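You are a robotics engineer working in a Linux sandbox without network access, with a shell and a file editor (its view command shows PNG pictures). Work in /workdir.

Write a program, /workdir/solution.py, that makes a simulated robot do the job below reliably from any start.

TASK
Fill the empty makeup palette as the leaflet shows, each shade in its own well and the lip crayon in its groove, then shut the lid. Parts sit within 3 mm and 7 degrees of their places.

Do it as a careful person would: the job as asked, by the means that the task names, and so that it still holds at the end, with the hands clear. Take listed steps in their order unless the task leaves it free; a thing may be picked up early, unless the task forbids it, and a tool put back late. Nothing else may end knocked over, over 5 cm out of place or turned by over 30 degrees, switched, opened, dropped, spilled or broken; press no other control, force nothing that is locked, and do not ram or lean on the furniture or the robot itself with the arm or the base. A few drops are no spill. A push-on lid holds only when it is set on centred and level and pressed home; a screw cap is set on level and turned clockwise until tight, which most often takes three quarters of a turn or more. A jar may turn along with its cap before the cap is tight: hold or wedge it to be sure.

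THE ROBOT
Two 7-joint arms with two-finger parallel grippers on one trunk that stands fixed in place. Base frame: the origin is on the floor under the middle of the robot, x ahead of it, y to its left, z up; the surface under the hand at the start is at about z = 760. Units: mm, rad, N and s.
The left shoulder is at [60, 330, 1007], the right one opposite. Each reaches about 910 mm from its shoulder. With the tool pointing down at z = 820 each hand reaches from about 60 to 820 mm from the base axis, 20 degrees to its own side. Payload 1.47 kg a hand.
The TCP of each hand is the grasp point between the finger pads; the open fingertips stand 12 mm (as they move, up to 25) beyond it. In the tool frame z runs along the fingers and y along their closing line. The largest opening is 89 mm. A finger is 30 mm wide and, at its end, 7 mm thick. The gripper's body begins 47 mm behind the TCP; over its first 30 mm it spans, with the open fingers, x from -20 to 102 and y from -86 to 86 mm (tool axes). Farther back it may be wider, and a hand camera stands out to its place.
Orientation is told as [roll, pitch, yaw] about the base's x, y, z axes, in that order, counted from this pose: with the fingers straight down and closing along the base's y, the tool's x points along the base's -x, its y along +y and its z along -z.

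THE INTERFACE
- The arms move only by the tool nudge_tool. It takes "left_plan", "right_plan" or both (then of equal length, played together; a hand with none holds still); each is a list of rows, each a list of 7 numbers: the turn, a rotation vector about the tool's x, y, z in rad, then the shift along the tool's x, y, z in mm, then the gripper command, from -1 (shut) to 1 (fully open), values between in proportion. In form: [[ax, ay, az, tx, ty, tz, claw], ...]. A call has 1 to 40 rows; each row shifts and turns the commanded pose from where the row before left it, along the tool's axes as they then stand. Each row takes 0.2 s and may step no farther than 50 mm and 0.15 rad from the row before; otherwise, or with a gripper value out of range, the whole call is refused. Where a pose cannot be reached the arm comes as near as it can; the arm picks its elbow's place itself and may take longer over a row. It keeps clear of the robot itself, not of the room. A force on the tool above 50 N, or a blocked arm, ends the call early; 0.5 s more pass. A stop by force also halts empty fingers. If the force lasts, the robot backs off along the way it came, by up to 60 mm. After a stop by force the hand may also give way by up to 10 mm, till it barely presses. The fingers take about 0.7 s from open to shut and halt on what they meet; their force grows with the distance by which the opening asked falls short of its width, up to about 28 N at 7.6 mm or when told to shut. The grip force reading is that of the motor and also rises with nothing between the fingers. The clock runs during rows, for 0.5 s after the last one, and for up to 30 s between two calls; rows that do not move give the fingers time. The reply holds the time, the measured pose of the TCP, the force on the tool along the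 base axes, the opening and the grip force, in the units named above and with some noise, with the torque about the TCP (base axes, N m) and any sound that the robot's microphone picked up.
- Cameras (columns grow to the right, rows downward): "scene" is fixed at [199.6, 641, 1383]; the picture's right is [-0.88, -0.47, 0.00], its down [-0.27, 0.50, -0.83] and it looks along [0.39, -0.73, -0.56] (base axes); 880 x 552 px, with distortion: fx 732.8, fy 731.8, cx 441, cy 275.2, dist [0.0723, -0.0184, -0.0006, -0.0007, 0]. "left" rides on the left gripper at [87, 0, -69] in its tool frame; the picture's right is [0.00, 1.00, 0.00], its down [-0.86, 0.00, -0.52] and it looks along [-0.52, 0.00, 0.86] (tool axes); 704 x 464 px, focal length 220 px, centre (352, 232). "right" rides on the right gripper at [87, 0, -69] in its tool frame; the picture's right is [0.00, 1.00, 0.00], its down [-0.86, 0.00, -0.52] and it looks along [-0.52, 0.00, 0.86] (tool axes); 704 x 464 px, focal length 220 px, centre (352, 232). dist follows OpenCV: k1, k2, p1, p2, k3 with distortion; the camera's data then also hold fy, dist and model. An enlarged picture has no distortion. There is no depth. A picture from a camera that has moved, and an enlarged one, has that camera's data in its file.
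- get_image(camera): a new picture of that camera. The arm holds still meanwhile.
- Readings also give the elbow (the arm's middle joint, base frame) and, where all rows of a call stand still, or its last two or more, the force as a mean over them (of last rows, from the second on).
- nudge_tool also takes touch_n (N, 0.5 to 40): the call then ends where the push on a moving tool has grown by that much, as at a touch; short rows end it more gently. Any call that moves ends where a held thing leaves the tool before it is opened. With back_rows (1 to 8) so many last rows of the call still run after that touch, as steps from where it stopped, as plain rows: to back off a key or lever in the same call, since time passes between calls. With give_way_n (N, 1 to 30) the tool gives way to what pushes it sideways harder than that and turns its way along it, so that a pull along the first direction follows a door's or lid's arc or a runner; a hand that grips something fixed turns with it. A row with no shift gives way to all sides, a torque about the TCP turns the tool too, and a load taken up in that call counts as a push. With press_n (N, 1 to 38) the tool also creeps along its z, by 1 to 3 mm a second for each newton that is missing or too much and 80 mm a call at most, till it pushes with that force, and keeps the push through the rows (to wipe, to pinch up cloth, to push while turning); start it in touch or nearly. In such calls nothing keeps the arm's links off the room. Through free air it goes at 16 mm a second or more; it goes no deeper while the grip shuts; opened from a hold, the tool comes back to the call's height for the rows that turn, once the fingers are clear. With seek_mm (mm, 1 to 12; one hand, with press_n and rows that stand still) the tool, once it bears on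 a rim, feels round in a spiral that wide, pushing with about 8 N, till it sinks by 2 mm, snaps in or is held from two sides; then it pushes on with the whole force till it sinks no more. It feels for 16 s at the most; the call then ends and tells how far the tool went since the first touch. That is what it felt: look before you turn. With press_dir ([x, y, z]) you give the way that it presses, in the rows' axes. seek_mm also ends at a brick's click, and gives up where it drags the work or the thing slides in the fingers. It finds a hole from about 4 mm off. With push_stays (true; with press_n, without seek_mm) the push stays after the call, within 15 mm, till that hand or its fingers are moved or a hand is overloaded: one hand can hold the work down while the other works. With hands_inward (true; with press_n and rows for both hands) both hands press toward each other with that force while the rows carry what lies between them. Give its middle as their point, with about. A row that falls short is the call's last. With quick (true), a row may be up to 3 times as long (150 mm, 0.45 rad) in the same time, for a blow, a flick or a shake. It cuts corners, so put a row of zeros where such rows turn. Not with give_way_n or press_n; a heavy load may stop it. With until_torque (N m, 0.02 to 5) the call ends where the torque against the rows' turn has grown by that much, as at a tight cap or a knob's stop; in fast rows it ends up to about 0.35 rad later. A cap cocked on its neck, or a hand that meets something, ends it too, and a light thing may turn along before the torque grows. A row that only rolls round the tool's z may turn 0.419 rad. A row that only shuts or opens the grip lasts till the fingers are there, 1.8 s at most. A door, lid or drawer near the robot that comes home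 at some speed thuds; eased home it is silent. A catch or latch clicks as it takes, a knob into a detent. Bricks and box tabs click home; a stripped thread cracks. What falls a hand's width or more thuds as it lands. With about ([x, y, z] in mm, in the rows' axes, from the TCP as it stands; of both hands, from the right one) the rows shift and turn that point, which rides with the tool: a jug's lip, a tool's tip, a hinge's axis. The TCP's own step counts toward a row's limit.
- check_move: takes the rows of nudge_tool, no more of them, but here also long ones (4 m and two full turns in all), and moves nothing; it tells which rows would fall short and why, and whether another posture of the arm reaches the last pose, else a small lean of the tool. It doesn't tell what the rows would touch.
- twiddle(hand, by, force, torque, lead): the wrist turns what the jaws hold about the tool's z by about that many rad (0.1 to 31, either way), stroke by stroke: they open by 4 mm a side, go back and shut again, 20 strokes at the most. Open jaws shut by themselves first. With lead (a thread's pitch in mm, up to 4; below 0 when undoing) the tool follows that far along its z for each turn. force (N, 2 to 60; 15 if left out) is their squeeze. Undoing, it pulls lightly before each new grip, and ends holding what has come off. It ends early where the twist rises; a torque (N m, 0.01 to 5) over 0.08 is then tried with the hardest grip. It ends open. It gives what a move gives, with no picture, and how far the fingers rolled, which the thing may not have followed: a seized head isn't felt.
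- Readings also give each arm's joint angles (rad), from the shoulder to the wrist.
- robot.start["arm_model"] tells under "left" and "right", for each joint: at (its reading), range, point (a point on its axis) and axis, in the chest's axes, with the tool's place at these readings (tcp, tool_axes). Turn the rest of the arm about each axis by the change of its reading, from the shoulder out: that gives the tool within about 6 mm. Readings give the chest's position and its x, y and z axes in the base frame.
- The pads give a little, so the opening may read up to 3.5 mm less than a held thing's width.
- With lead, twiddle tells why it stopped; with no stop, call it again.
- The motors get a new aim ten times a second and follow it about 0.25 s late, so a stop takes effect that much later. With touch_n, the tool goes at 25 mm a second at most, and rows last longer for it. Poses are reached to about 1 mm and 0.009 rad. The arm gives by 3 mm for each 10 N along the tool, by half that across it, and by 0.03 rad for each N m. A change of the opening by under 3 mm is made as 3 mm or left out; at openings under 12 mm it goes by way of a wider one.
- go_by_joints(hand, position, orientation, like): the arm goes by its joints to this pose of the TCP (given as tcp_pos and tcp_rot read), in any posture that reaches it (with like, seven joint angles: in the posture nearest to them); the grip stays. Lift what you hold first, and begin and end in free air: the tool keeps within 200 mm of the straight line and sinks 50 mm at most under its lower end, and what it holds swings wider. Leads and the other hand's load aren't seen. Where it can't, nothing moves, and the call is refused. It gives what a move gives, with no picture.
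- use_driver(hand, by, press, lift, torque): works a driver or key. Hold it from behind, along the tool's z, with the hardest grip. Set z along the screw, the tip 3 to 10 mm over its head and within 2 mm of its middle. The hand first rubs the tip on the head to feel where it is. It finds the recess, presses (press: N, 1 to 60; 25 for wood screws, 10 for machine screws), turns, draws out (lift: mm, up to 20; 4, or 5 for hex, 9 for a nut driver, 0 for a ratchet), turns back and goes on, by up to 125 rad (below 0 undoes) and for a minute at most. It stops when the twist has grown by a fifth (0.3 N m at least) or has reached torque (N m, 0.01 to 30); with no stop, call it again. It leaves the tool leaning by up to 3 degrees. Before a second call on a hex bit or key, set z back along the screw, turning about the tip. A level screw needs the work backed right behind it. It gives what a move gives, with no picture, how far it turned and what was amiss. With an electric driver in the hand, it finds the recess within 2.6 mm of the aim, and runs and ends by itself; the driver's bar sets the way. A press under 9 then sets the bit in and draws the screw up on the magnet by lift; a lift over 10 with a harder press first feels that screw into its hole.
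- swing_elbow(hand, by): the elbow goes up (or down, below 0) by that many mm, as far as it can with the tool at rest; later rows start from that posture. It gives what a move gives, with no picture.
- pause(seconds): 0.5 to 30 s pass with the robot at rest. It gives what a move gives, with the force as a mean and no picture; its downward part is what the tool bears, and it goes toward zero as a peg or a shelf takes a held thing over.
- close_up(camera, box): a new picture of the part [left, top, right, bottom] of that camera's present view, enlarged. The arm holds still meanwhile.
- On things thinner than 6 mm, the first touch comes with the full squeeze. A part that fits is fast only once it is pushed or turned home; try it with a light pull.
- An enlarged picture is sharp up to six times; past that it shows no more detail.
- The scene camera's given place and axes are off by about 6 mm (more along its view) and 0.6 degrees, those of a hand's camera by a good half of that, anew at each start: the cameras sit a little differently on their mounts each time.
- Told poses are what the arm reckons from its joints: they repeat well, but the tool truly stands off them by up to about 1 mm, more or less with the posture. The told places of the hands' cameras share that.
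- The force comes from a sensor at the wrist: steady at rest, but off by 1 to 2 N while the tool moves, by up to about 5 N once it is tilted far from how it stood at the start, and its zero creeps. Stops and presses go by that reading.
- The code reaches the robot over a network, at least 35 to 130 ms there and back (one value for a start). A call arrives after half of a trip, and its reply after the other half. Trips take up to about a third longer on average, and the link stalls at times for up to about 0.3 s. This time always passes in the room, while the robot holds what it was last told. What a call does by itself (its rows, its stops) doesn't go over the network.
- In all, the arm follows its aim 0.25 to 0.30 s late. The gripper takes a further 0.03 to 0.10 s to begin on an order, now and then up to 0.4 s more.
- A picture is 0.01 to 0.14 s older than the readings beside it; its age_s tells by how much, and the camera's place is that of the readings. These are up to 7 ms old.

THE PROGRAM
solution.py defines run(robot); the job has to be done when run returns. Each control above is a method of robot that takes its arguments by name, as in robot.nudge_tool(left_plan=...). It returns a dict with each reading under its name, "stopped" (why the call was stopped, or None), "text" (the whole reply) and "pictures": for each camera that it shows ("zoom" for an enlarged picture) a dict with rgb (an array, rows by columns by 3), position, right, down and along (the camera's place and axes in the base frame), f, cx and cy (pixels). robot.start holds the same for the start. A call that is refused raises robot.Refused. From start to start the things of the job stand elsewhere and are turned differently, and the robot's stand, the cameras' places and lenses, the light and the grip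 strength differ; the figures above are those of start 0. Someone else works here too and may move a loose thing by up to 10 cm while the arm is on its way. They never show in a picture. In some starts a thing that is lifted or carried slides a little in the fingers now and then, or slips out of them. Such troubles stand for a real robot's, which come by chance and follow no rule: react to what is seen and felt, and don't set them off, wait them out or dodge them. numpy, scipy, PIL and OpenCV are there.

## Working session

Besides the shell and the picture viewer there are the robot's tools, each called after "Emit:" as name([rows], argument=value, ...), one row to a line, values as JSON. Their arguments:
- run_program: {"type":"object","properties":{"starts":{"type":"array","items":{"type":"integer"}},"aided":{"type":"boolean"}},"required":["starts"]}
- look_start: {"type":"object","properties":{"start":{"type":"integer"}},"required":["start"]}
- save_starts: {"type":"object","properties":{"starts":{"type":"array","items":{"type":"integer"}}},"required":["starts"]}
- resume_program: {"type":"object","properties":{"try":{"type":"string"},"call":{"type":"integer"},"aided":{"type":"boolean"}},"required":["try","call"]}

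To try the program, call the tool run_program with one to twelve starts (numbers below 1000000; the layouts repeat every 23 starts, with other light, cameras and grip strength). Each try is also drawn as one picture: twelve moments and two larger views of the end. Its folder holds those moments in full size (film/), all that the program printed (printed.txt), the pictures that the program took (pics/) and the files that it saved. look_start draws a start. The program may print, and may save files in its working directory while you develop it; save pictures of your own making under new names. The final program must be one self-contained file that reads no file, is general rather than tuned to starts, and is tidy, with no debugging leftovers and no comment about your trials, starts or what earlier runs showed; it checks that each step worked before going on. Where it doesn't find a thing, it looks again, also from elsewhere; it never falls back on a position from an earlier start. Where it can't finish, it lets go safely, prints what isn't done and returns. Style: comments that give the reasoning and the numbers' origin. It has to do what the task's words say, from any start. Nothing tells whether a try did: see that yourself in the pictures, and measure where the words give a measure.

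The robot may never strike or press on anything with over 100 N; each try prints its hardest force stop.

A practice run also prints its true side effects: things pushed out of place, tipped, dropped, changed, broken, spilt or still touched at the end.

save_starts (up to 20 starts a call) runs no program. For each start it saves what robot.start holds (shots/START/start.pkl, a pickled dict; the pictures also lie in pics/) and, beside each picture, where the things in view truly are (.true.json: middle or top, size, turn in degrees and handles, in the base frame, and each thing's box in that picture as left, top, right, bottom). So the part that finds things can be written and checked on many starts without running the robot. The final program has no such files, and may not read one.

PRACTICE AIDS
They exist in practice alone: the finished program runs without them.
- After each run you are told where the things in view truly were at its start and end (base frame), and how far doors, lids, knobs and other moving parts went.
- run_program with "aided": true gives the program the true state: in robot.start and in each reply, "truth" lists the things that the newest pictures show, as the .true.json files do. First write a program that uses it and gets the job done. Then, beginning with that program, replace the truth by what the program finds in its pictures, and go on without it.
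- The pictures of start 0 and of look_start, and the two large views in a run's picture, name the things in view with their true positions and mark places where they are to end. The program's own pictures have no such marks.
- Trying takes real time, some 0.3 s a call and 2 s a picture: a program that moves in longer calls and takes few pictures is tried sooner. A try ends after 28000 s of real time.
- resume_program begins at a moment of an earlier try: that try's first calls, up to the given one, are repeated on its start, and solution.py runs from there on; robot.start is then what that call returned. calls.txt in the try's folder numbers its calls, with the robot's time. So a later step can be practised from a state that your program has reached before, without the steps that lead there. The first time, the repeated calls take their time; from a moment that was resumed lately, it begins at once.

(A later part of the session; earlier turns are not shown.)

```bash
cd /workdir && cat src/c_find.py src/d_leaflet.py
```

```text
# ---------------------------------------------------------------------------------------------
# Finding the palette
# ---------------------------------------------------------------------------------------------

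LYING = (20, 20, 0.02, 1e-4, 1e-4, 0.3)     # spread of a pose that can only slide and turn on the board


def best_match(image, draw, angles):
    """Correlate an image with draw(angle) = (template, mask). Gives (score, row, column, angle)."""
    best = (-1.0, 0, 0, 0.0)
    for angle in angles:
        template, mask = draw(angle)
        template = (template - template[mask].mean()) * mask
        mask = mask.astype(np.float32)
        total, power, product = (cv2.filter2D(a, -1, b, borderType=cv2.BORDER_CONSTANT)
                                 for a, b in ((image, mask), (image ** 2, mask), (image, template)))
        # The floor under the variance keeps blank places from scoring.
        variance = np.maximum(power - total ** 2 / mask.sum(), 0) + 0.03 ** 2 * mask.sum()
        score = product / np.sqrt(variance * (template ** 2).sum())
        row, column = np.unravel_index(score.argmax(), score.shape)
        best = max(best, (float(score[row, column]), row, column, angle))
    return best


def turned_grid(radius, step, angle):
    """A square grid of places, as x and y in a frame that is turned by this angle."""
    axis = np.arange(-round(radius / step), round(radius / step) + 1) * step
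    x, y = np.meshgrid(axis, axis, indexing="ij")
    return x * np.cos(angle) + y * np.sin(angle), y * np.cos(angle) - x * np.sin(angle)


def inside_well(well, x, y, margin):
    kind, at_x, at_y = WELLS[well]
    if kind == "round":
        return np.hypot(x - at_x, y - at_y) < HALF[kind][0] + margin
    return (np.abs(x - at_x) < HALF[kind][0] + margin) & (np.abs(y - at_y) < HALF[kind][1] + margin)


def search_case(view, filled=(), angles=np.radians(np.arange(0, 360, 4))):
    """The palette's rough pose: the place that best looks like a dark deck with light wells."""
    step = 3.0
    flat, points = view.flattened(frame((620, 0, DECK - 2)), (330, 420), step)
    grey = flat.mean(-1)
    grey = np.where(np.isnan(grey), np.nanmedian(grey), grey)
    grey = np.clip(grey - cv2.GaussianBlur(grey, (0, 0), 25 / step), -0.4, 0.4)

    def draw(angle):
        x, y = turned_grid(140, step, angle)
        mask = (np.abs(x + 4) < CASE_HALF[0] + 4) & (np.abs(y) < CASE_HALF[1] + 8)
        light = (x < -CASE_HALF[0]) | (np.abs(y) > CASE_HALF[1])
        for well in range(len(WELLS)):
            light |= inside_well(well, x, y, 0)
            if well in filled:
                mask &= ~inside_well(well, x, y, 3)
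        return light.astype(np.float32), mask

    _, row, column, angle = best_match(grey, draw, angles)
    return level(*points[row, column, :2], DECK, angle)


def fit_case(view, rough, filled=(), spread=LYING, reaches=(10, 7, 4, 2, 1.2), hiding=()):
    """The palette's pose from a rough one, or None where too little of its outline is there."""
    hiding = [*hiding, *(Solid.of_part(WELLS[well][0], seat_of(rough, well), -0.3) for well in filled)]
    pose, matches = fit(view, case_outline(filled), rough, spread, reaches, hiding=hiding)
    hits = matches.hits(pose, PLAY + 0.2 if filled else 0.4)
    lengthwise = np.abs(matches.tangents @ EY) > 0.7
    enough = min((hits & lengthwise).sum(), (hits & ~lengthwise).sum()) >= 10
    return pose if enough and hits.sum() > 0.5 * matches.in_view.sum() else None


def lid_angle(view, case):
    """The angle at which the open lid's frame best shows as bars that differ from both their sides, or None."""
    front, side = RAIL - LID_LENGTH, CASE_HALF[1] - RAIL
    rails = [(np.linspace((front, 25 * s, 0), (front, 110 * s, 0), 16), -EX) for s in (-1, 1)]
    rails += [(np.linspace((-120, side * s, 0), (-60, side * s, 0), 10), s * EY) for s in (-1, 1)]
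    sections = np.vstack([line[:, None] + [w * RAIL * out + h * LID_THICKNESS * EZ for w in (0, 1) for h in (0, 1)]
                          for line, out in rails])
    along = np.vstack([np.tile(np.cross(EZ, out), (len(line), 1)) for line, out in rails])

    def score(angle):
        lid = lid_pose(case, angle)
        corners = view.project(apply(lid, sections))
        middle = corners.mean(1)
        normal = unit(view.project(apply(lid, sections.mean(1) + along)) - middle)[:, ::-1] * (1, -1)
        half = np.abs(((corners - middle[:, None]) * normal[:, None]).sum(-1)).max(1, keepdims=True)
        offsets = np.hstack([-half - 2, -np.maximum(half - 1.5, 0), np.maximum(half - 1.5, 0), half + 2])
        colours = sample(view.log, middle[:, None] + offsets[..., None] * normal[:, None])
        steps = np.linalg.norm(colours[:, (0, 3)] - colours[:, (1, 2)], axis=-1).min(1)
        copper = (colours[:, 1:3, 0] - colours[:, 1:3, 1]).mean(1) > 0.1
        return (np.minimum(np.nan_to_num(steps) / 0.3, 1) * (0.5 + 0.5 * copper)).mean()

    best, angle = max((score(angle), angle) for angle in np.arange(LID_FALLS, LID_OPEN + 0.07, 0.004))
    say("  lid seen", np.degrees(angle), best)
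    return min(angle, LID_OPEN) if best > 0.55 else None


def calibrate(sightings, case):
    """(the palette's pose, each camera's mount, the worst misfit in mm) from pictures taken from several places.

    `sightings` maps each hand to its pairs of (told camera pose, palette's pose in that camera's frame).
    The deck is known to be level and at DECK.
    """
    hands = list(sightings)
    corners = np.array([(x, y, 0) for x in (-45, 45) for y in (-90, 90)])
    spread = np.tile([2.5] * 3 + [0.004] * 3, len(hands))   # the mounts' stated scatter, for each axis

    def unpack(numbers):
        mounts = {hand: moved(np.eye(4), numbers[3 + 6 * i:9 + 6 * i]) for i, hand in enumerate(hands)}
        return case @ level(numbers[0], numbers[1], 0, numbers[2]), mounts

    def errors(numbers):    # in mm, which is about how truly the arm knows its pose
        pose, mounts = unpack(numbers)
        return np.concatenate([(apply(told @ mounts[hand] @ seen, corners) - apply(pose, corners)).ravel()
                               for hand in hands for told, seen in sightings[hand]] + [numbers[3:] / spread])

    best = least_squares(errors, np.zeros(3 + 6 * len(hands)), loss="soft_l1", x_scale="jac")
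    return (*unpack(best.x), np.abs(best.fun[:-len(spread)]).max())


# ---------------------------------------------------------------------------------------------
# Finding the parts
# ---------------------------------------------------------------------------------------------

class Part:
    """A pan or the crayon where it was last seen. `quality` is 3 where all of its outline showed."""

    def __init__(self, kind, pose, colour, quality):
        self.kind, self.pose, self.quality, self.colours = kind, pose, quality, [colour]

    def absorb(self, seen):
        """Take in a new sighting of the same part."""
        self.pose = seen.pose
        self.colours += seen.colours

    @property
    def burnt(self):
        """Whether it was seen only where sunlight burns its colour out."""
        return np.max(self.colours, axis=1).min() > 245

    @property
    def shade(self):
        return np.median([shade(colour) for colour in self.colours if self.burnt or max(colour) <= 245], axis=0)

    def may_be(self, other):
        return self.burnt or other.burnt or np.linalg.norm(self.shade - other.shade) < 0.5


ANYHOW = (20, 20, 8, 0.3, 0.3, 2.0)     # spread of a loose part's pose: it may lean on the board's edge
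WELL_SEEN = 2.3     # wrong fits reach a quality of about 2


def trace_line(view, top):
    """Pixels of the first thin line met on rays from the middle of `top`, with their angles and radii."""
    angles = np.arange(72) * np.pi / 36
    radii = np.arange(3.0, 26.0, 0.2)
    out = np.c_[np.cos(angles), np.sin(angles), np.zeros(len(angles))]
    rays, beside = out[:, None] * radii[:, None], np.cross(EZ, out)[:, None]
    pixels = view.project(apply(top, rays))
    colours = np.mean([sample(view.log, view.project(apply(top, rays + t * beside))) for t in (-0.5, 0, 0.5)], axis=0)
    span = int(np.ceil(max(1.0, 2.2 / view.scale(top[:3, 3])) / 0.2))
    response = np.nan_to_num(strength(THIN_LINE, colours[:, :-2 * span], colours[:, span:-span], colours[:, 2 * span:]))
    response = cv2.GaussianBlur(response, (5, 1), 0)
    grain = np.percentile(response[:, :15], 95)     # the rays' first 3 mm are plain
    floor = np.maximum(max(FAINTEST[THIN_LINE], 1.7 * grain), 0.25 * response.max(1, keepdims=True))
    peak = (response > floor) & (response >= cv2.dilate(response, np.ones((1, 7), np.uint8)))
    met = np.flatnonzero(peak.any(1))
    first = peak.argmax(1)[met] + span
    return pixels[met, first], angles[met], radii[first]


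def fit_pan(view, kind, start, prior, spread, reaches, hiding):
    """The pan whose outline lies within reach of that of `start`, as a Part, or None."""
    pose, matches = fit(view, OUTLINES[kind], start, spread, reaches, prior, hiding)
    line, edge = matches.share(pose, THIN_LINE), matches.share(pose, STEP)
    if line < 0.6 or edge < 0.3:
        return None
    patch = np.stack(np.meshgrid(*[np.linspace(-9, 9, 10)] * 2, [LINE_Z]), -1)[:, :, 0]
    colour = np.nanmedian(sample(view.rgb, view.project(apply(pose, patch))), axis=(0, 1))
    return Part(kind, pose, colour, 2 * line + edge)


def traced_pans(view, rough, kinds=("square", "round"), spread=ANYHOW, hiding=()):
    """The fits of each kind to a pan whose top covers the middle of the top of `rough`."""
    to_top = frame(LINE_Z * EZ)
    pixels, _, _ = trace_line(view, rough @ to_top)
    if len(pixels) < 30:
        return
    # Tracing again from the line's own middle spreads the points evenly round it.
    middle = np.percentile(view.on_plane(pixels, rough @ to_top), (12, 88), axis=0).mean(0)
    centred = rough @ frame((*middle, 0))
    pixels, angles, radii = trace_line(view, centred @ to_top)
    if len(pixels) < 30:
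        return
    bulge = np.clip(radii - np.median(radii), -3, 3) @ np.exp(4j * angles)
    for kind in kinds:
        def errors(pose):
            at = view.on_plane(pixels, pose @ to_top)
            return (np.abs(at).max(1) if kind == "square" else np.linalg.norm(at, axis=1)) - LINE[kind]

        # A square's corners are where the traced line bulges.
        yaw = wrap(np.angle(bulge) / 4 + np.pi / 4, np.pi / 2) if kind == "square" and spread[5] > 0.5 else 0
        prior, pose = rough @ level(0, 0, 0, yaw), centred @ level(0, 0, 0, yaw)
        free = (*spread[:5], spread[5] if kind == "square" else 1e-3)
        for noise in (1.5, 0.5):
            pose = solve(errors, pose, prior, free, noise)
        if (np.abs(errors(pose)) < 0.7).sum() >= 30:
            yield fit_pan(view, kind, pose, prior, free, (1.2, 0.8, 0.6), hiding)


def best_seen(fits):
    """The best of some fits, or None. A later one has to be clearly better than an earlier one."""
    best = None
    for seen in filter(None, fits):
        if seen.quality > (best.quality + 0.1 if best else WELL_SEEN):
            best = seen
    return best


def search_pans(view, middle, half):
    """All pans whose middles lie in a rectangle of the table."""
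    step = 0.5
    flat, points = view.flattened(frame((*middle, BOARD + 13)), np.add(half, 24), step)
    outside = np.isnan(flat).any(-1)
    smooth = cv2.GaussianBlur(np.nan_to_num(flat), (0, 0), 1.0)
    slope = np.sqrt(sum((cv2.Sobel(smooth, -1, *order) ** 2).sum(-1) for order in ((1, 0), (0, 1))))
    edges = (slope > 4 * np.median(slope[~outside])) if not outside.all() else outside
    count, labels, stats, _ = cv2.connectedComponentsWithStats(edges.astype(np.uint8))
    edges = (stats[:, cv2.CC_STAT_AREA] > 25)[labels] & edges | outside
    # A pan's top is a plain patch with room for a circle of 8 to 19 mm radius.
    room = cv2.distanceTransform((~edges).astype(np.uint8), cv2.DIST_L2, 5) * step
    peaks = (room >= cv2.dilate(room, np.ones((25, 25), np.uint8))) & (room > 7) & (room < 19)
    pans, tried = [], []
    for place in points[peaks][np.argsort(-room[peaks])]:
        if (np.abs(place[:2] - middle) > half).any() or any(np.linalg.norm(place - p) < 8 for p in tried):
            continue
        tried.append(place)
        pan = best_seen(traced_pans(view, frame(place - HALF["square"][2] * EZ)))
        if pan and pan.quality > 2.5 and all(gap(pan.pose, other.pose) > 15 for other in pans):
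            pans.append(pan)
    return pans


def fit_crayon(view, rough, spread=(10, 20, 4, 0.1, 1e-3, 0.3), hiding=()):
    """The crayon as a Part, or None."""
    # Its tilt is weakly seen, so that is set free only once the rest fits.
    pose, _ = fit(view, crayon_outline, rough, (*spread[:3], 0.01, *spread[4:]), (7, 5, 3), hiding=hiding)
    pose, matches = fit(view, crayon_outline, pose, spread, (3, 2, 1.2, 0.8, 0.6), rough, hiding)
    hits = matches.hits(pose)
    along = np.abs(matches.points[:, 1])
    band, end = np.isclose(along, BAND), along > HALF["crayon"][1] - 2
    # A highlight may run along the crayon, so the reddest of several lines counts.
    body = np.stack(np.meshgrid(np.linspace(-40, 40, 17), (-4, 0, 4), 0), -1)[:, :, 0, (1, 0, 2)]
    red = np.nan_to_num(redness(sample(view.log, view.project(apply(pose, body))))).max(0) > 0.35
    # The band needn't show: between the fingers it lies in deep shade. One end is enough.
    quality = 1.5 * (hits[~band & ~end].mean() + min(hits[end].sum() / 10, 1))
    return Part("crayon", pose, (1, 1, 1), quality) if red.mean() > 0.5 else None   # its shade doesn't matter


def rough_crayon(view, middle, half):
    """The pose of a red bar with no red round it near a rectangle of the table, or None."""
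    step = 1.5
    flat, points = view.flattened(frame((*middle, BOARD + 7)), np.add(half, 60), step)
    red = np.clip(np.nan_to_num(redness(flat)) - 0.25, 0, 0.4).astype(np.float32)
    radius, half_length, _ = HALF["crayon"]

    def draw(angle):
        x, y = turned_grid(60, step, angle)
        bar = (np.abs(x) < radius) & (np.abs(y) < half_length)
        return bar.astype(np.float32), (np.abs(x) < radius + 9) & (np.abs(y) < half_length + 9)

    score, row, column, angle = best_match(red, draw, np.radians(np.arange(0, 180, 3)))
    return level(*points[row, column], angle) if score > 0.65 else None


def fit_part(view, kind, rough, spread=ANYHOW, hiding=()):
    """The part of this kind near a rough pose, or None. It is first looked for just there, and at that tilt."""
    free = np.array(spread, float)
    free[{"crayon": 4, "round": 5, "square": []}[kind]] = 1e-3      # a turn about its own axis can't be seen
    firm = np.minimum(free, (20, 20, 1.0, 0.01, 0.01, 0.1))
    if kind == "crayon":
        return best_seen(fit_crayon(view, rough, loose, hiding) for loose in (firm, np.minimum(free, 6 * firm)))
    start, _ = fit(view, OUTLINES[kind], rough, firm, (3, 2), hiding=hiding)
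    return best_seen([fit_pan(view, kind, start, rough, free, (1.2, 0.8, 0.6), hiding),
                      fit_pan(view, kind, rough, rough, free, (5, 4, 3, 2, 1.2, 0.8, 0.6), hiding),
                      *traced_pans(view, rough, (kind,), spread, hiding)])


def bare_board(view, case):
    """Places round the palette, and how far each is from anything but plain board."""
    step = 2.0
    flat, points = view.flattened(frame((case[0, 3] - 80, case[1, 3], BOARD)), (150, 290), step)
    # Shadows change the brightness but hardly the tint; pegs, parts and the board's rim make sharp steps.
    tint = np.exp(flat) - 24
    tint /= tint.mean(-1, keepdims=True)
    from_case = Solid(case, (-64, -116, -14), (64, 116, 0)).distances(points.reshape(-1, 3)).reshape(points.shape[:2])
    board = np.nanmedian(tint[(from_case > 15) & (from_case < 40)], axis=0)
    sharp = np.linalg.norm(flat - cv2.GaussianBlur(flat, (0, 0), 2.0), axis=-1)
    plain = (np.linalg.norm(tint - board, axis=-1) < 0.22) & (sharp < 0.1) & (from_case > 0)
    plain[[0, -1]] = plain[:, [0, -1]] = False
    return points, cv2.distanceTransform(plain.astype(np.uint8), cv2.DIST_L2, 5) * step


# ---------------------------------------------------------------------------------------------
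# Reading the leaflet
# ---------------------------------------------------------------------------------------------

LEANING = frame(axes=turn((LEAFLET_LEAN - np.pi / 2) * EY))     # the leaflet's frame in an upright one


def drawing_outline(_eye):
    """In the upright frame: a fit that keeps the leaflet's foot level tells its yaw far better than a free one."""
    edge, out = ring("square", np.multiply(CASE_HALF, DRAWING_SCALE), 72, 0.9)
    return [(apply(LEANING, edge), apply(LEANING, np.cross(EZ, out)), apply(LEANING, out), RISE)]


def search_drawing(view, case):
    """The rough place of the drawing "from above": an upright dark deck with coloured wells, on light paper."""
    step = 1.0

    def draw(angle):
        x, y = np.divide(turned_grid(56, step, angle), DRAWING_SCALE)
        wells = np.any([inside_well(well, x, y, -1) for well in range(len(WELLS))], axis=0)
        paper = (np.abs(x) > CASE_HALF[0]) | (np.abs(y) > CASE_HALF[1])
        mask = (np.abs(x) < CASE_HALF[0] + 22) & (np.abs(y) < CASE_HALF[1] + 6)
        return (paper + 0.6 * wells).astype(np.float32), mask

    found = []
    for behind in range(100, 220, 20):
        plane = level(case[0, 3] + behind, case[1, 3], DRAWING_Z) @ LEANING
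        flat, points = view.flattened(plane, (90, 260), step)
        bright = flat.max(-1)
        bright = np.where(np.isnan(bright), np.nanmedian(bright), bright)
        score, row, column, _ = best_match(bright, draw, np.radians((-4, 0, 4)))
        found.append((score, behind, points[row, column]))
    return max(found)[2]


def read_drawing(view, place):
    """(share of the outline that fits, the leaflet's pose, each pan's colour), or None where a well isn't seen."""
    upright, matches = fit(view, drawing_outline, frame(place), (30, 20, 20, 1e-3, 0.02, 0.1), (4, 3, 2, 1, 0.6))
    share, pose = matches.share(upright, RISE), upright @ LEANING
    patch = np.stack(np.meshgrid(*[np.linspace(-8, 8, 7)] * 2, [0]), -1)[:, :, 0]

    def seen(x, y):
        return sample(view.rgb, view.project(apply(pose, (patch + (x, y, 0)) * DRAWING_SCALE))).reshape(-1, 3)

    wells = np.array([seen(x, y) for _, x, y in WELLS[:10]])
    # A well is of one colour unless the lid's frame crosses it.
    if share < 0.7 or not np.log(wells + 25).std(1).max() < 0.1:
        return None
    # The bare paper above and below the drawing tells the colour of the light.
    paper = np.nanmedian(np.vstack([seen(x, y) for x in (-95, 95) for y in (-80, -40, 40, 80)]), axis=0)
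    return share, pose, np.median(wells, axis=1) / paper


def shade(colour):
    """A colour as a point in the plane. Hue counts most: sunlight changes brightness and bleaches."""
    red, green, blue = np.asarray(colour, float) / max(colour)
    point = np.array([red - (green + blue) / 2, (green - blue) * np.sqrt(0.75)])
    return point / (np.linalg.norm(point) + 0.15)
```

```bash
cd /workdir && cat src/e_plan.py src/f_arm.py
```

```text
# ---------------------------------------------------------------------------------------------
# What the arms can reach, and what the hands would touch
# ---------------------------------------------------------------------------------------------

SIDE = {"left": 1, "right": -1}
SHOULDER = {hand: np.array([60.0, 330.0 * side, 1007.0]) for hand, side in SIDE.items()}
DOWN = np.diag([-1.0, 1.0, -1.0])   # the tool's axes at roll = pitch = yaw = 0
WIDEST = 89.0
# From the arm's model: the wrist lies 247 mm up the tool's axis and 76 mm off it, and at most 649 mm
# from the shoulder. The last joint's stops leave out 5 degrees of yaw on each side of the arm's bearing.
WRIST_UP, WRIST_OFF = 247.0, 76.0
STRETCH = (230.0, 640.0)
YAW_GAP = 0.17


def poses_of(stances):
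    """Tool poses from stances. A stance is x, y, z, yaw, and the lean as a level rotation vector."""
    stances = np.atleast_2d(stances)
    leans = Rotation.from_rotvec(np.c_[stances[:, 4:], np.zeros(len(stances))])
    poses = np.tile(np.eye(4), (len(stances), 1, 1))
    poses[:, :3, :3] = (leans * Rotation.from_rotvec(np.outer(stances[:, 3], EZ))).as_matrix() @ DOWN
    poses[:, :3, 3] = stances[:, :3]
    return poses


def middle_yaw(hand, places):
    """The yaw that puts the last joint in the middle of its range."""
    out = places[..., :2] - SHOULDER[hand][:2]
    return np.arctan2(out[..., 1], out[..., 0]) + SIDE[hand] * np.pi


def crossing(hand, place):
    """How far a place lies over on the other hand's side."""
    return max(-place[1] * SIDE[hand], 0)


def stance_of(hand, pose, last_joint=0.0):
    """The stance of a pose, with the yaw counted so that the last joint is nearest to that angle."""
    up = -pose[:3, 2]
    lean = unit(np.cross(EZ, up)) * np.arccos(np.clip(up[2], -1, 1))
    yaw = yaw_of(turn(-lean) @ pose[:3, :3] @ DOWN)
    middle = middle_yaw(hand, pose[:3, 3]) + SIDE[hand] * last_joint
    return np.r_[pose[:3, 3], middle + wrap(yaw - middle), lean[:2]]


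def between(a, b, step, angle):
    """Evenly spaced stances from a to b, no more than `step` mm and `angle` rad apart."""
    count = max(np.linalg.norm((b - a)[:3]) / step, np.linalg.norm((b - a)[3:]) / angle)
    return np.linspace(a, b, max(int(np.ceil(count)), 1) + 1)


def strain(hand, stances):
    """For each stance: 0 where the arm is at ease, up to about 5 near its limits, infinite beyond them."""
    stances = np.atleast_2d(stances)
    axes = poses_of(stances)[:, :3, 2]
    out = stances[:, :3] - WRIST_UP * axes - SHOULDER[hand]
    along = (out * axes).sum(1)
    stretch = np.hypot(along, np.linalg.norm(out - along[:, None] * axes, axis=1) - WRIST_OFF)
    yaw_left = np.pi - YAW_GAP - np.abs(stances[:, 3] - middle_yaw(hand, stances))
    cost = (np.maximum(stretch - STRETCH[1] + 28, 0) / 12) ** 2 + np.maximum(0.15 - yaw_left, 0) * 10
    return np.where((stretch > STRETCH[0]) & (stretch < STRETCH[1]) & (yaw_left > 0), cost, np.inf)


def fingertip(width):
    """How far the fingertips stand beyond the TCP. They swing on 55 mm links: 12 mm open, 25 mm near shut."""
    return np.sqrt(55 ** 2 - (width / 2 - 9.0) ** 2) - 30.0


def box_points(low, high, spacing):
    """Points all over the surface of a box."""
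    axes = [np.linspace(a, b, int(np.ceil((b - a) / spacing)) + 1) for a, b in zip(low, high)]
    points = np.stack(np.meshgrid(*axes), -1).reshape(-1, 3)
    return points[(np.isclose(points, low) | np.isclose(points, high)).any(1)]


@functools.lru_cache(None)
def hand_points(width):
    """The hand's surface in the tool frame, from the task's figures and from pictures of the other hand."""
    inner, tip = width / 2, fingertip(width)
    links = np.linspace((0, inner + 18, -15), (0, 56 + width / 3, -45), 5)
    links = np.vstack([links, np.linspace(links[-1], (0, 53, -85), 4)])
    finger = np.vstack([box_points((-15.5, inner, tip - 10), (15.5, inner + 7, tip), 5.5),
                        box_points((-16, inner, -25), (16, inner + 13, tip - 10), 11),
                        links + 10 * EX, links - 10 * EX])
    return np.vstack([finger, finger * (1, -1, 1),
                      box_points((-28, -53, -85), (28, 53, -47), 19),       # body
                      box_points((-38, -53, -200), (38, 53, -85), 20),
                      box_points((74, -15, -100), (111, 15, -66), 19),      # camera and its strut
                      box_points((38, -8, -125), (74, 8, -85), 20),
                      box_points((-57, -25, -120), (-33, 25, -82), 19)])    # the housing opposite


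def part_points(kind):
    points = box_points(np.negative(HALF[kind]), HALF[kind], 7)
    if kind == "round":
        points[:, :2] *= np.minimum(1, HALF[kind][0] / np.maximum(np.hypot(*points.T[:2]), 1))[:, None]
    return points


class Solid:
    """A box or an upright cylinder, grown by a margin."""

    def __init__(self, pose, low, high, margin=0.0, cylinder=False):
        self.pose = pose @ frame(np.add(low, high) / 2)
        self.half, self.margin, self.cylinder = np.subtract(high, low) / 2, margin, cylinder

    @classmethod
    def of_part(cls, kind, pose, margin):
        return cls(pose, np.negative(HALF[kind]), HALF[kind], margin, kind == "round")

    def distances(self, points):
        local = np.abs((points - self.pose[:3, 3]) @ self.pose[:3, :3])
        if self.cylinder:
            local[:, 0], local[:, 1] = np.hypot(local[:, 0], local[:, 1]), 0
        out = local - self.half
        return np.linalg.norm(np.maximum(out, 0), axis=1) + np.minimum(out.max(1), 0) - self.margin


def in_sight(points, eye, solids):
    """Which points no solid hides. Only the first 90 mm toward the eye are looked at."""
    rays = points[:, None] + unit(eye - points)[:, None] * np.arange(2, 90, 3.0)[:, None]
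    seen = np.ones(len(points), bool)
    for solid in solids:
        seen &= solid.distances(rays.reshape(-1, 3)).reshape(rays.shape[:2]).min(1) > 0
    return seen


AMPLE = 8.0     # room beyond this isn't measured


def room_round(stances, points, solids):
    """For each stance, the least distance between any solid and points that ride with the tool."""
    poses = poses_of(stances)
    cloud = (points @ poses[:, :3, :3].transpose(0, 2, 1) + poses[:, None, :3, 3]).reshape(-1, 3)
    least = np.full(len(cloud), AMPLE)
    for solid in solids:
        extent = np.abs(solid.pose[:3, :3]) @ solid.half + solid.margin + AMPLE
        near = np.flatnonzero(cloud[:, 2] < solid.pose[2, 3] + extent[2])
        near = near[(np.abs(cloud[near] - solid.pose[:3, 3]) < extent).all(1)]
        least[near] = np.minimum(least[near], solid.distances(cloud[near]))
    return least.reshape(len(poses), -1).min(1)


def find_route(hand, start, goal, points, solids):
    """The stances to pass through on a clear way to the goal, or None.

    Places over and round both ends are joined into a graph, and only the legs of its shortest way are
    checked. Ways that keep low and back from the table's front edge are preferred, so that a part that
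    slips doesn't fall far.
    """
    # Either end may lie within the solids' margins. Near that end the way may do so too, but no deeper.
    leeway = np.minimum(room_round([start, goal], points, solids), 0) - 0.1

    def clear(a, b):
        stances = between(a, b, 6, 0.05)
        near = np.linalg.norm(stances[:, None, :3] - [start[:3], goal[:3]], axis=-1) < 40
        in_reach = np.isfinite(strain(hand, stances[len(stances) // 2:] if a is start else stances)).all()
        return in_reach and (room_round(stances, points, solids) >= (near * leeway).min(1)).all()

    if clear(start, goal):
        return [goal]
    vias = [end + np.r_[-back * poses_of(end)[0, :3, 2], 0, 0, 0] for end in (start, goal) for back in (40, 90, 150)]
    for share, z in itertools.product((0, 0.5, 1), (0, 880, 965)):
        base = start + share * (goal - start)
        base[2] = max(base[2], z)
        for x, y in ((60, 0), (-130, 0), *itertools.product((0, -60), (0, -90, 90)), (0, -210), (0, 210)):
            vias += [np.r_[base[:3] + (x, y, 0), start[3:] + turned * (goal - start)[3:]] for turned in (0, 1)]
    vias = np.unique(np.array(vias), axis=0)
    vias = vias[np.isfinite(strain(hand, vias)) & (room_round(vias, points, solids) > 3)]
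    nodes = [start, goal, *vias]
    table = np.array(nodes)
    lengths = np.linalg.norm((table[:, None] - table) * (1, 1, 3, 40, 40, 40), axis=-1) + 40
    lengths += 6 * np.maximum(min(start[0], goal[0]) - table[:, 0], 0)
    checked = set()
    while True:
        _, before = dijkstra(lengths, indices=0, return_predecessors=True)
        if before[1] < 0:
            return None
        way = [1]
        while way[0] != 0:
            way.insert(0, before[way[0]])
        for i, j in zip(way, way[1:]):
            if (i, j) not in checked and not clear(nodes[i], nodes[j]):
                lengths[i, j] = lengths[j, i] = np.inf
                break
            checked.add((i, j))
        else:
            return [nodes[i] for i in way[1:]]


# ---------------------------------------------------------------------------------------------
# Ways to take and to set down a part
# ---------------------------------------------------------------------------------------------

# How far the fingertips reach below a part's top. A seated part stands 8 mm above the deck; the crayon
# has to be held past its middle, so it is let go a little above its seat.
BITE = {"square": 6.5, "round": 6.5, "crayon": 9.5}
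SPARE_OPENINGS = (12.0, 6.0)    # on the way down to a part: where there is room, and in a tight place
RELEASE_OPENING = 5.0   # on letting go: pans in the palette stand only 12 mm apart
TAKE_HOVER = 34.0       # these two carry a part's underside 8 mm or more over the others
SET_HOVER = 22.0


def breadth(kind):
    return 2 * HALF[kind][0]


def twins(kind, pose):
    """The poses in which a part looks and fits the same."""
    if kind == "crayon":
        across = unit(np.cross(pose[:3, 1], EZ))
        pose = frame(pose[:3, 3], np.column_stack([across, pose[:3, 1], np.cross(across, pose[:3, 1])]))
        return [pose @ level(0, 0, 0, yaw) @ frame(axes=turn(roll * EY))
                for yaw in (0, np.pi) for roll in (0, -0.08, 0.08, -0.16, 0.16, -0.35, 0.35)]
    count = 4 if kind == "square" else 24
    return [pose @ level(0, 0, 0, 2 * np.pi * i / count) for i in range(count)]


def grip_on(kind, lean):
    """The tool's pose in a part's frame, closing along the part's x and leaning about it.

    Leaning outward lengthens the reach. It dips one corner of the fingertips, which then sets the
    depth and is brought toward the part's middle.
    """
    axes = turn(lean * EX) @ turn(np.pi / 2 * EZ) @ DOWN
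    tips = np.array([0, np.clip(35 * lean, -9, 9), HALF[kind][2] - BITE[kind] + 15.5 * abs(np.sin(lean))])
    return frame(tips - fingertip(breadth(kind)) * axes[:, 2], axes)


def above_take(tool):
    return shifted(tool, TAKE_HOVER * tool[:3, 2] / tool[2, 2])


def above_set(tool):
    return shifted(tool, SET_HOVER * EZ)


def approach_cost(hand, tool, hover, width, solids):
    """How awkward it is to come down from `hover` to `tool`; infinite where it can't be done."""
    low, high = stance_of(hand, tool), stance_of(hand, hover)
    cost = strain(hand, [low, high]).max()
    if np.isinf(cost) or abs(low[3] - high[3]) > 1:
        return np.inf
    room = room_round(np.linspace(low, high, 4), hand_points(width), solids).min()
    return cost + np.square(low[4:] / 0.25).sum() + max(4 - room, 0) / 2 if room > 0 else np.inf


def lifted_clear(tool, kind, surface):
    """The tool's pose, raised as far as it takes to keep the fingertips off a level surface."""
    lowest = apply(tool, hand_points(breadth(kind)))[:, 2].min()
    return shifted(tool, max(surface + 0.6 - lowest, 0) * EZ)


def taking(kind, pose, grip):
    """The tool's pose to take a part. One that lies partly in a well is gripped higher up."""
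    return lifted_clear(pose @ grip, kind, DECK if pose[2, 3] > DECK else TABLE)


def ways_to_take(hand, kind, pose, grip, opening, solids):
    """(cost, the tool's yaw, twin) of each way to take a part at `pose` with this grip."""
    ways = []
    for twin in twins(kind, pose):
        tool = taking(kind, twin, grip)
        cost = approach_cost(hand, tool, above_take(tool), opening, solids)
        ways.append((cost + 2 * (tool - twin @ grip)[2, 3], stance_of(hand, tool)[3], twin))
    return [way for way in ways if np.isfinite(way[0])]


def ways_to_set(hand, kind, pose, grip, solids):
    """The same for setting a part down, on the board or in a well."""
    surface = DECK if pose[2, 3] > DECK else BOARD
    ways = []
    for twin in twins(kind, pose):
        tool = lifted_clear(twin @ grip, kind, surface)
        drop = tool[2, 3] - (twin @ grip)[2, 3]
        if drop < WELL_DEPTH - 1.5:
            cost = approach_cost(hand, tool, above_set(tool), breadth(kind) + RELEASE_OPENING, solids)
            ways.append((cost + drop / 2, stance_of(hand, tool)[3], twin))
    return [way for way in ways if np.isfinite(way[0])]


Move = collections.namedtuple("Move", "cost hand grip opening source target")
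NO_MOVE = Move(np.inf, None, None, None, None, None)
LEANS = (0, -0.12, 0.12, -0.24, 0.24, -0.36, 0.36, -0.5, 0.5)


def best_move(kind, source, target, solids):
    """The easiest way for one hand to bring a part from one pose to another."""
    best = NO_MOVE
    for opening, extra in zip(np.add(SPARE_OPENINGS, breadth(kind)), (0, 4)):
        for lean, hand in itertools.product(LEANS, SIDE):
            if extra + (lean / 0.25) ** 2 > best.cost:
                break
            grip = grip_on(kind, lean)
            sets = ways_to_set(hand, kind, target, grip, solids)
            takes = ways_to_take(hand, kind, source, grip, opening, solids) if sets else ()
            for take, put in itertools.product(takes, sets):
                cost = extra + take[0] + put[0] + 0.25 * abs(take[1] - put[1])
                if cost < best.cost:
                    best = Move(cost, hand, grip, opening, take[2], put[2])
    return best


def can_take(kind, pose, solids):
    return any(ways_to_take(hand, kind, pose, grip_on(kind, lean), breadth(kind) + SPARE_OPENINGS[-1], solids)
               for lean, hand in itertools.product(LEANS, SIDE))


# ---------------------------------------------------------------------------------------------
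# Ways to move the lid
# ---------------------------------------------------------------------------------------------

def tips_of(axes, depth):
    """The lowest `depth` mm of the shut fingers, from the TCP and along the base's axes."""
    points = hand_points(0) @ axes.T
    return points[points[:, 2] < points[:, 2].min() + depth]


def on_lid(lid, across, axes, closing):
    """The tool's pose in which the shut fingers just bear on the lid, reaching 10 mm below its front edge."""
    length = LID_LENGTH + TAB_LENGTH * (closing and across == 0)    # the tab is flush with the glass
    edge = apply(lid, (-length, across, LID_THICKNESS * closing))
    normal = lid[:3, 2] if closing else -lid[:3, 2]
    tips = tips_of(axes, 10.1)
    anchor = np.r_[tips[:, :2].mean(0), tips[:, 2].min() + 10]
    away = normal * (1, 1, 0)
    return frame(edge - anchor - away * ((tips - anchor) @ normal).min() / (away @ normal), axes)


def easiest_path(case, path_for, solids):
    """(cost, hand, stances) of the easiest path of shut fingers, which path_for(tool axes) gives as poses."""
    best = (np.inf, None, None)
    place = path_for(DOWN)[0][:3, 3]
    for lean, hand, yaw in itertools.product((0, 0.12, 0.24, 0.36, 0.48, 0.6, 0.72), SIDE, np.arange(8) * np.pi / 4):
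        sideways = np.cross(unit((place - SHOULDER[hand]) * (1, 1, 0)), EZ)
        axes = turn(lean * sideways) @ turn((yaw_of(case) + yaw) * EZ) @ DOWN
        stances = np.array([stance_of(hand, pose) for pose in path_for(axes)])
        # The fingers go edge first: their broad sides have a step, under which the lid's edge would catch.
        awkward = 10 * abs(np.sin(yaw)) + (lean / 0.25) ** 2 + abs(stances[0, 3]) / 4 + crossing(hand, place) / 200
        cost = strain(hand, stances).max() + awkward
        if cost < best[0] and np.ptp(stances[:, 3]) < 1 and room_round(stances, hand_points(0), solids).min() > 0:
            best = (cost, hand, stances)
    return best


def lid_path(case, start, end, solids):
    """The same for pushing the lid from one angle to another: in its middle, or near a corner if that is far easier."""
    closing = end < start
    lids = [lid_pose(case, angle) for angle in np.linspace(start, end, int(abs(end - start) / 0.04) + 2)]

    def path_for(across, axes):
        poses = [on_lid(lid, across, axes, closing) for lid in lids]
        # The run-up is short, as there are only 45 mm between the open lid and the leaflet.
        return [shifted(poses[0], (8 if closing else -12) * case[:3, 0]), *poses]

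    paths = {across: easiest_path(case, functools.partial(path_for, across), solids) for across in (0, -85, 85)}
    return paths[min(paths, key=lambda across: paths[across][0] + abs(across) / 30)]


# ---------------------------------------------------------------------------------------------
# An arm
# ---------------------------------------------------------------------------------------------

class Trouble(Exception):
    """A step didn't work out. The job looks again and tries anew."""


class Missing(Trouble):
    """A part wasn't found in a search of the whole table, so trying again at once is of no use."""


class Arm:
    def __init__(self, robot, hand):
        self.robot, self.hand, self.reply = robot, hand, robot.start
        self.aim = self.stance      # the commanded pose, from which a call's rows go on
        self.lag = np.zeros(6)      # how far it lately stayed behind its aim, on average
        self.opening = WIDEST       # as asked
        self.clicked = False
        self.part = None            # what it holds,
        self.held = None            # that part's pose in the tool's frame,
        self.taken_at = None        # and the tool's pose as it gripped
        self.mount = np.eye(4)
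        self.first_view = View(robot.start["pictures"][hand], self.mount)
        self.camera = inverse(self.pose) @ self.first_view.told

    def reading(self, name):
        return self.reply[f"{self.hand}_{name}"]

    @property
    def pose(self):
        return frame(self.reading("tcp_pos"), Rotation.from_euler("xyz", self.reading("tcp_rot")).as_matrix() @ DOWN)

    @property
    def stance(self):
        return stance_of(self.hand, self.pose, self.reading("joint angles")[6])

    @property
    def width(self):
        return self.reading("gripper_width")

    @property
    def splay(self):
        """How far the elbow is swung aside: the third joint reads 0 with the elbow on top."""
        return abs(self.reading("joint angles")[2])

    def play(self, stances, **options):
        """Go through these stances, one a row. Gives why the robot stopped early, or None."""
        for first in range(0, len(stances), 40):
            poses = poses_of([self.aim, *stances[first:first + 40]])
            steps = [inverse(a) @ b for a, b in zip(poses, poses[1:])]
            claw = 2 * self.opening / WIDEST - 1
            rows = [np.r_[turn_vector(step[:3, :3]), step[:3, 3], claw].tolist() for step in steps]
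            self.reply = self.robot.nudge_tool(**{self.hand + "_plan": rows}, **options)
            self.clicked |= any("heard" in line and "click" in line for line in self.reply["text"].splitlines())
            self.aim = np.array(stances[first:first + 40][-1])
            say(*news(self.reply, options))
            if self.reply["stopped"] or "press_n" in options:
                self.aim, self.lag = self.stance, np.zeros(6)
                return self.reply["stopped"]
            self.lag = (self.lag + np.clip(self.aim - self.stance, -1.5, 1.5)) / 2
        return None

    def rest(self):
        return self.play([self.aim] * 3)

    def move(self, goal, step, rest=0, **options):
        """Go straight to a stance in rows of at most `step` mm, and stay there for `rest` rows."""
        stances = between(self.aim, goal, step, np.clip(0.004 * step, 0.02, 0.135))
        return self.play([*stances[1:], *[goal] * rest], **options)

    def creep(self, pose, step, **options):
        """A short move that allows for the half millimetre by which the arm stays behind its aim."""
        return self.move(stance_of(self.hand, pose, self.reading("joint angles")[6]) + self.lag, step, **options)

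    def press(self, force, stir=0.0):
        """Push straight down; with `stir`, while going out to a circle of that radius, round it and back."""
        radii = stir * np.r_[0, 0.5, np.ones(16), 0.5, 0, 0] if stir else np.zeros(3)
        stances = np.tile(self.aim, (len(radii), 1))
        stances[:, :2] += [r * np.array([np.cos(i * np.pi / 8), np.sin(i * np.pi / 8)]) for i, r in enumerate(radii)]
        return self.play(stances, press_n=force, press_dir=(-self.pose[2, :3]).tolist())

    def travel(self, route, step):
        """Follow a route, halting at each corner so that it isn't cut."""
        for goal in route:
            # An arm that sets out with its elbow aside winds its shoulder up against a stop.
            if self.splay > 0.45:
                self.reply = self.robot.swing_elbow(hand=self.hand, by=150)
            stopped = self.move(goal, step, rest=2)
            for _ in range(4):      # after a long move the elbow may still be settling
                if not stopped and np.linalg.norm((self.stance - goal)[:3]) > 2:
                    stopped = self.rest()
            if stopped:
                raise Trouble(f"the {self.hand} arm was {stopped}")
            off = self.stance - goal
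            if np.linalg.norm(off[:3]) > (6 if goal[2] < 950 else 15) or np.linalg.norm(off[3:]) > 0.05:
                say("short", goal, off, self.reading("joint angles"))
                self.aim = self.stance
                raise Trouble(f"the {self.hand} arm fell short")

    def open_to(self, opening):
        if opening != self.opening:
            self.opening = opening
            self.play([self.aim] * 2)

    def grips(self, kind):
        """Whether the shut fingers stand at this part's breadth. The pads give by up to 3.5 mm."""
        return self.opening == 0 and abs(self.width - breadth(kind) + 1) < 3

    def look(self, point, zoom):
        """An enlarged picture round a point."""
        size = np.array(self.first_view.rgb.shape[1::-1])
        local = apply(inverse(self.pose @ self.camera @ self.mount), point)
        middle = local[:2] / max(local[2], 1) * self.first_view.f + self.first_view.centre
        half = size / zoom / 2
        middle = np.clip(middle, half, size - half)
        box = np.r_[middle - half, middle + half].round().astype(int).tolist()
        return View(self.robot.close_up(camera=self.hand, box=box)["pictures"]["zoom"], self.mount)

    def fingers(self):
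        """The fingers as solids, for what they hide."""
        inner, tip = self.width / 2, fingertip(self.width)
        return [Solid(self.pose, (-16, low, -45), (16, low + 14, tip), 1.5) for low in (inner, -inner - 14)]
```

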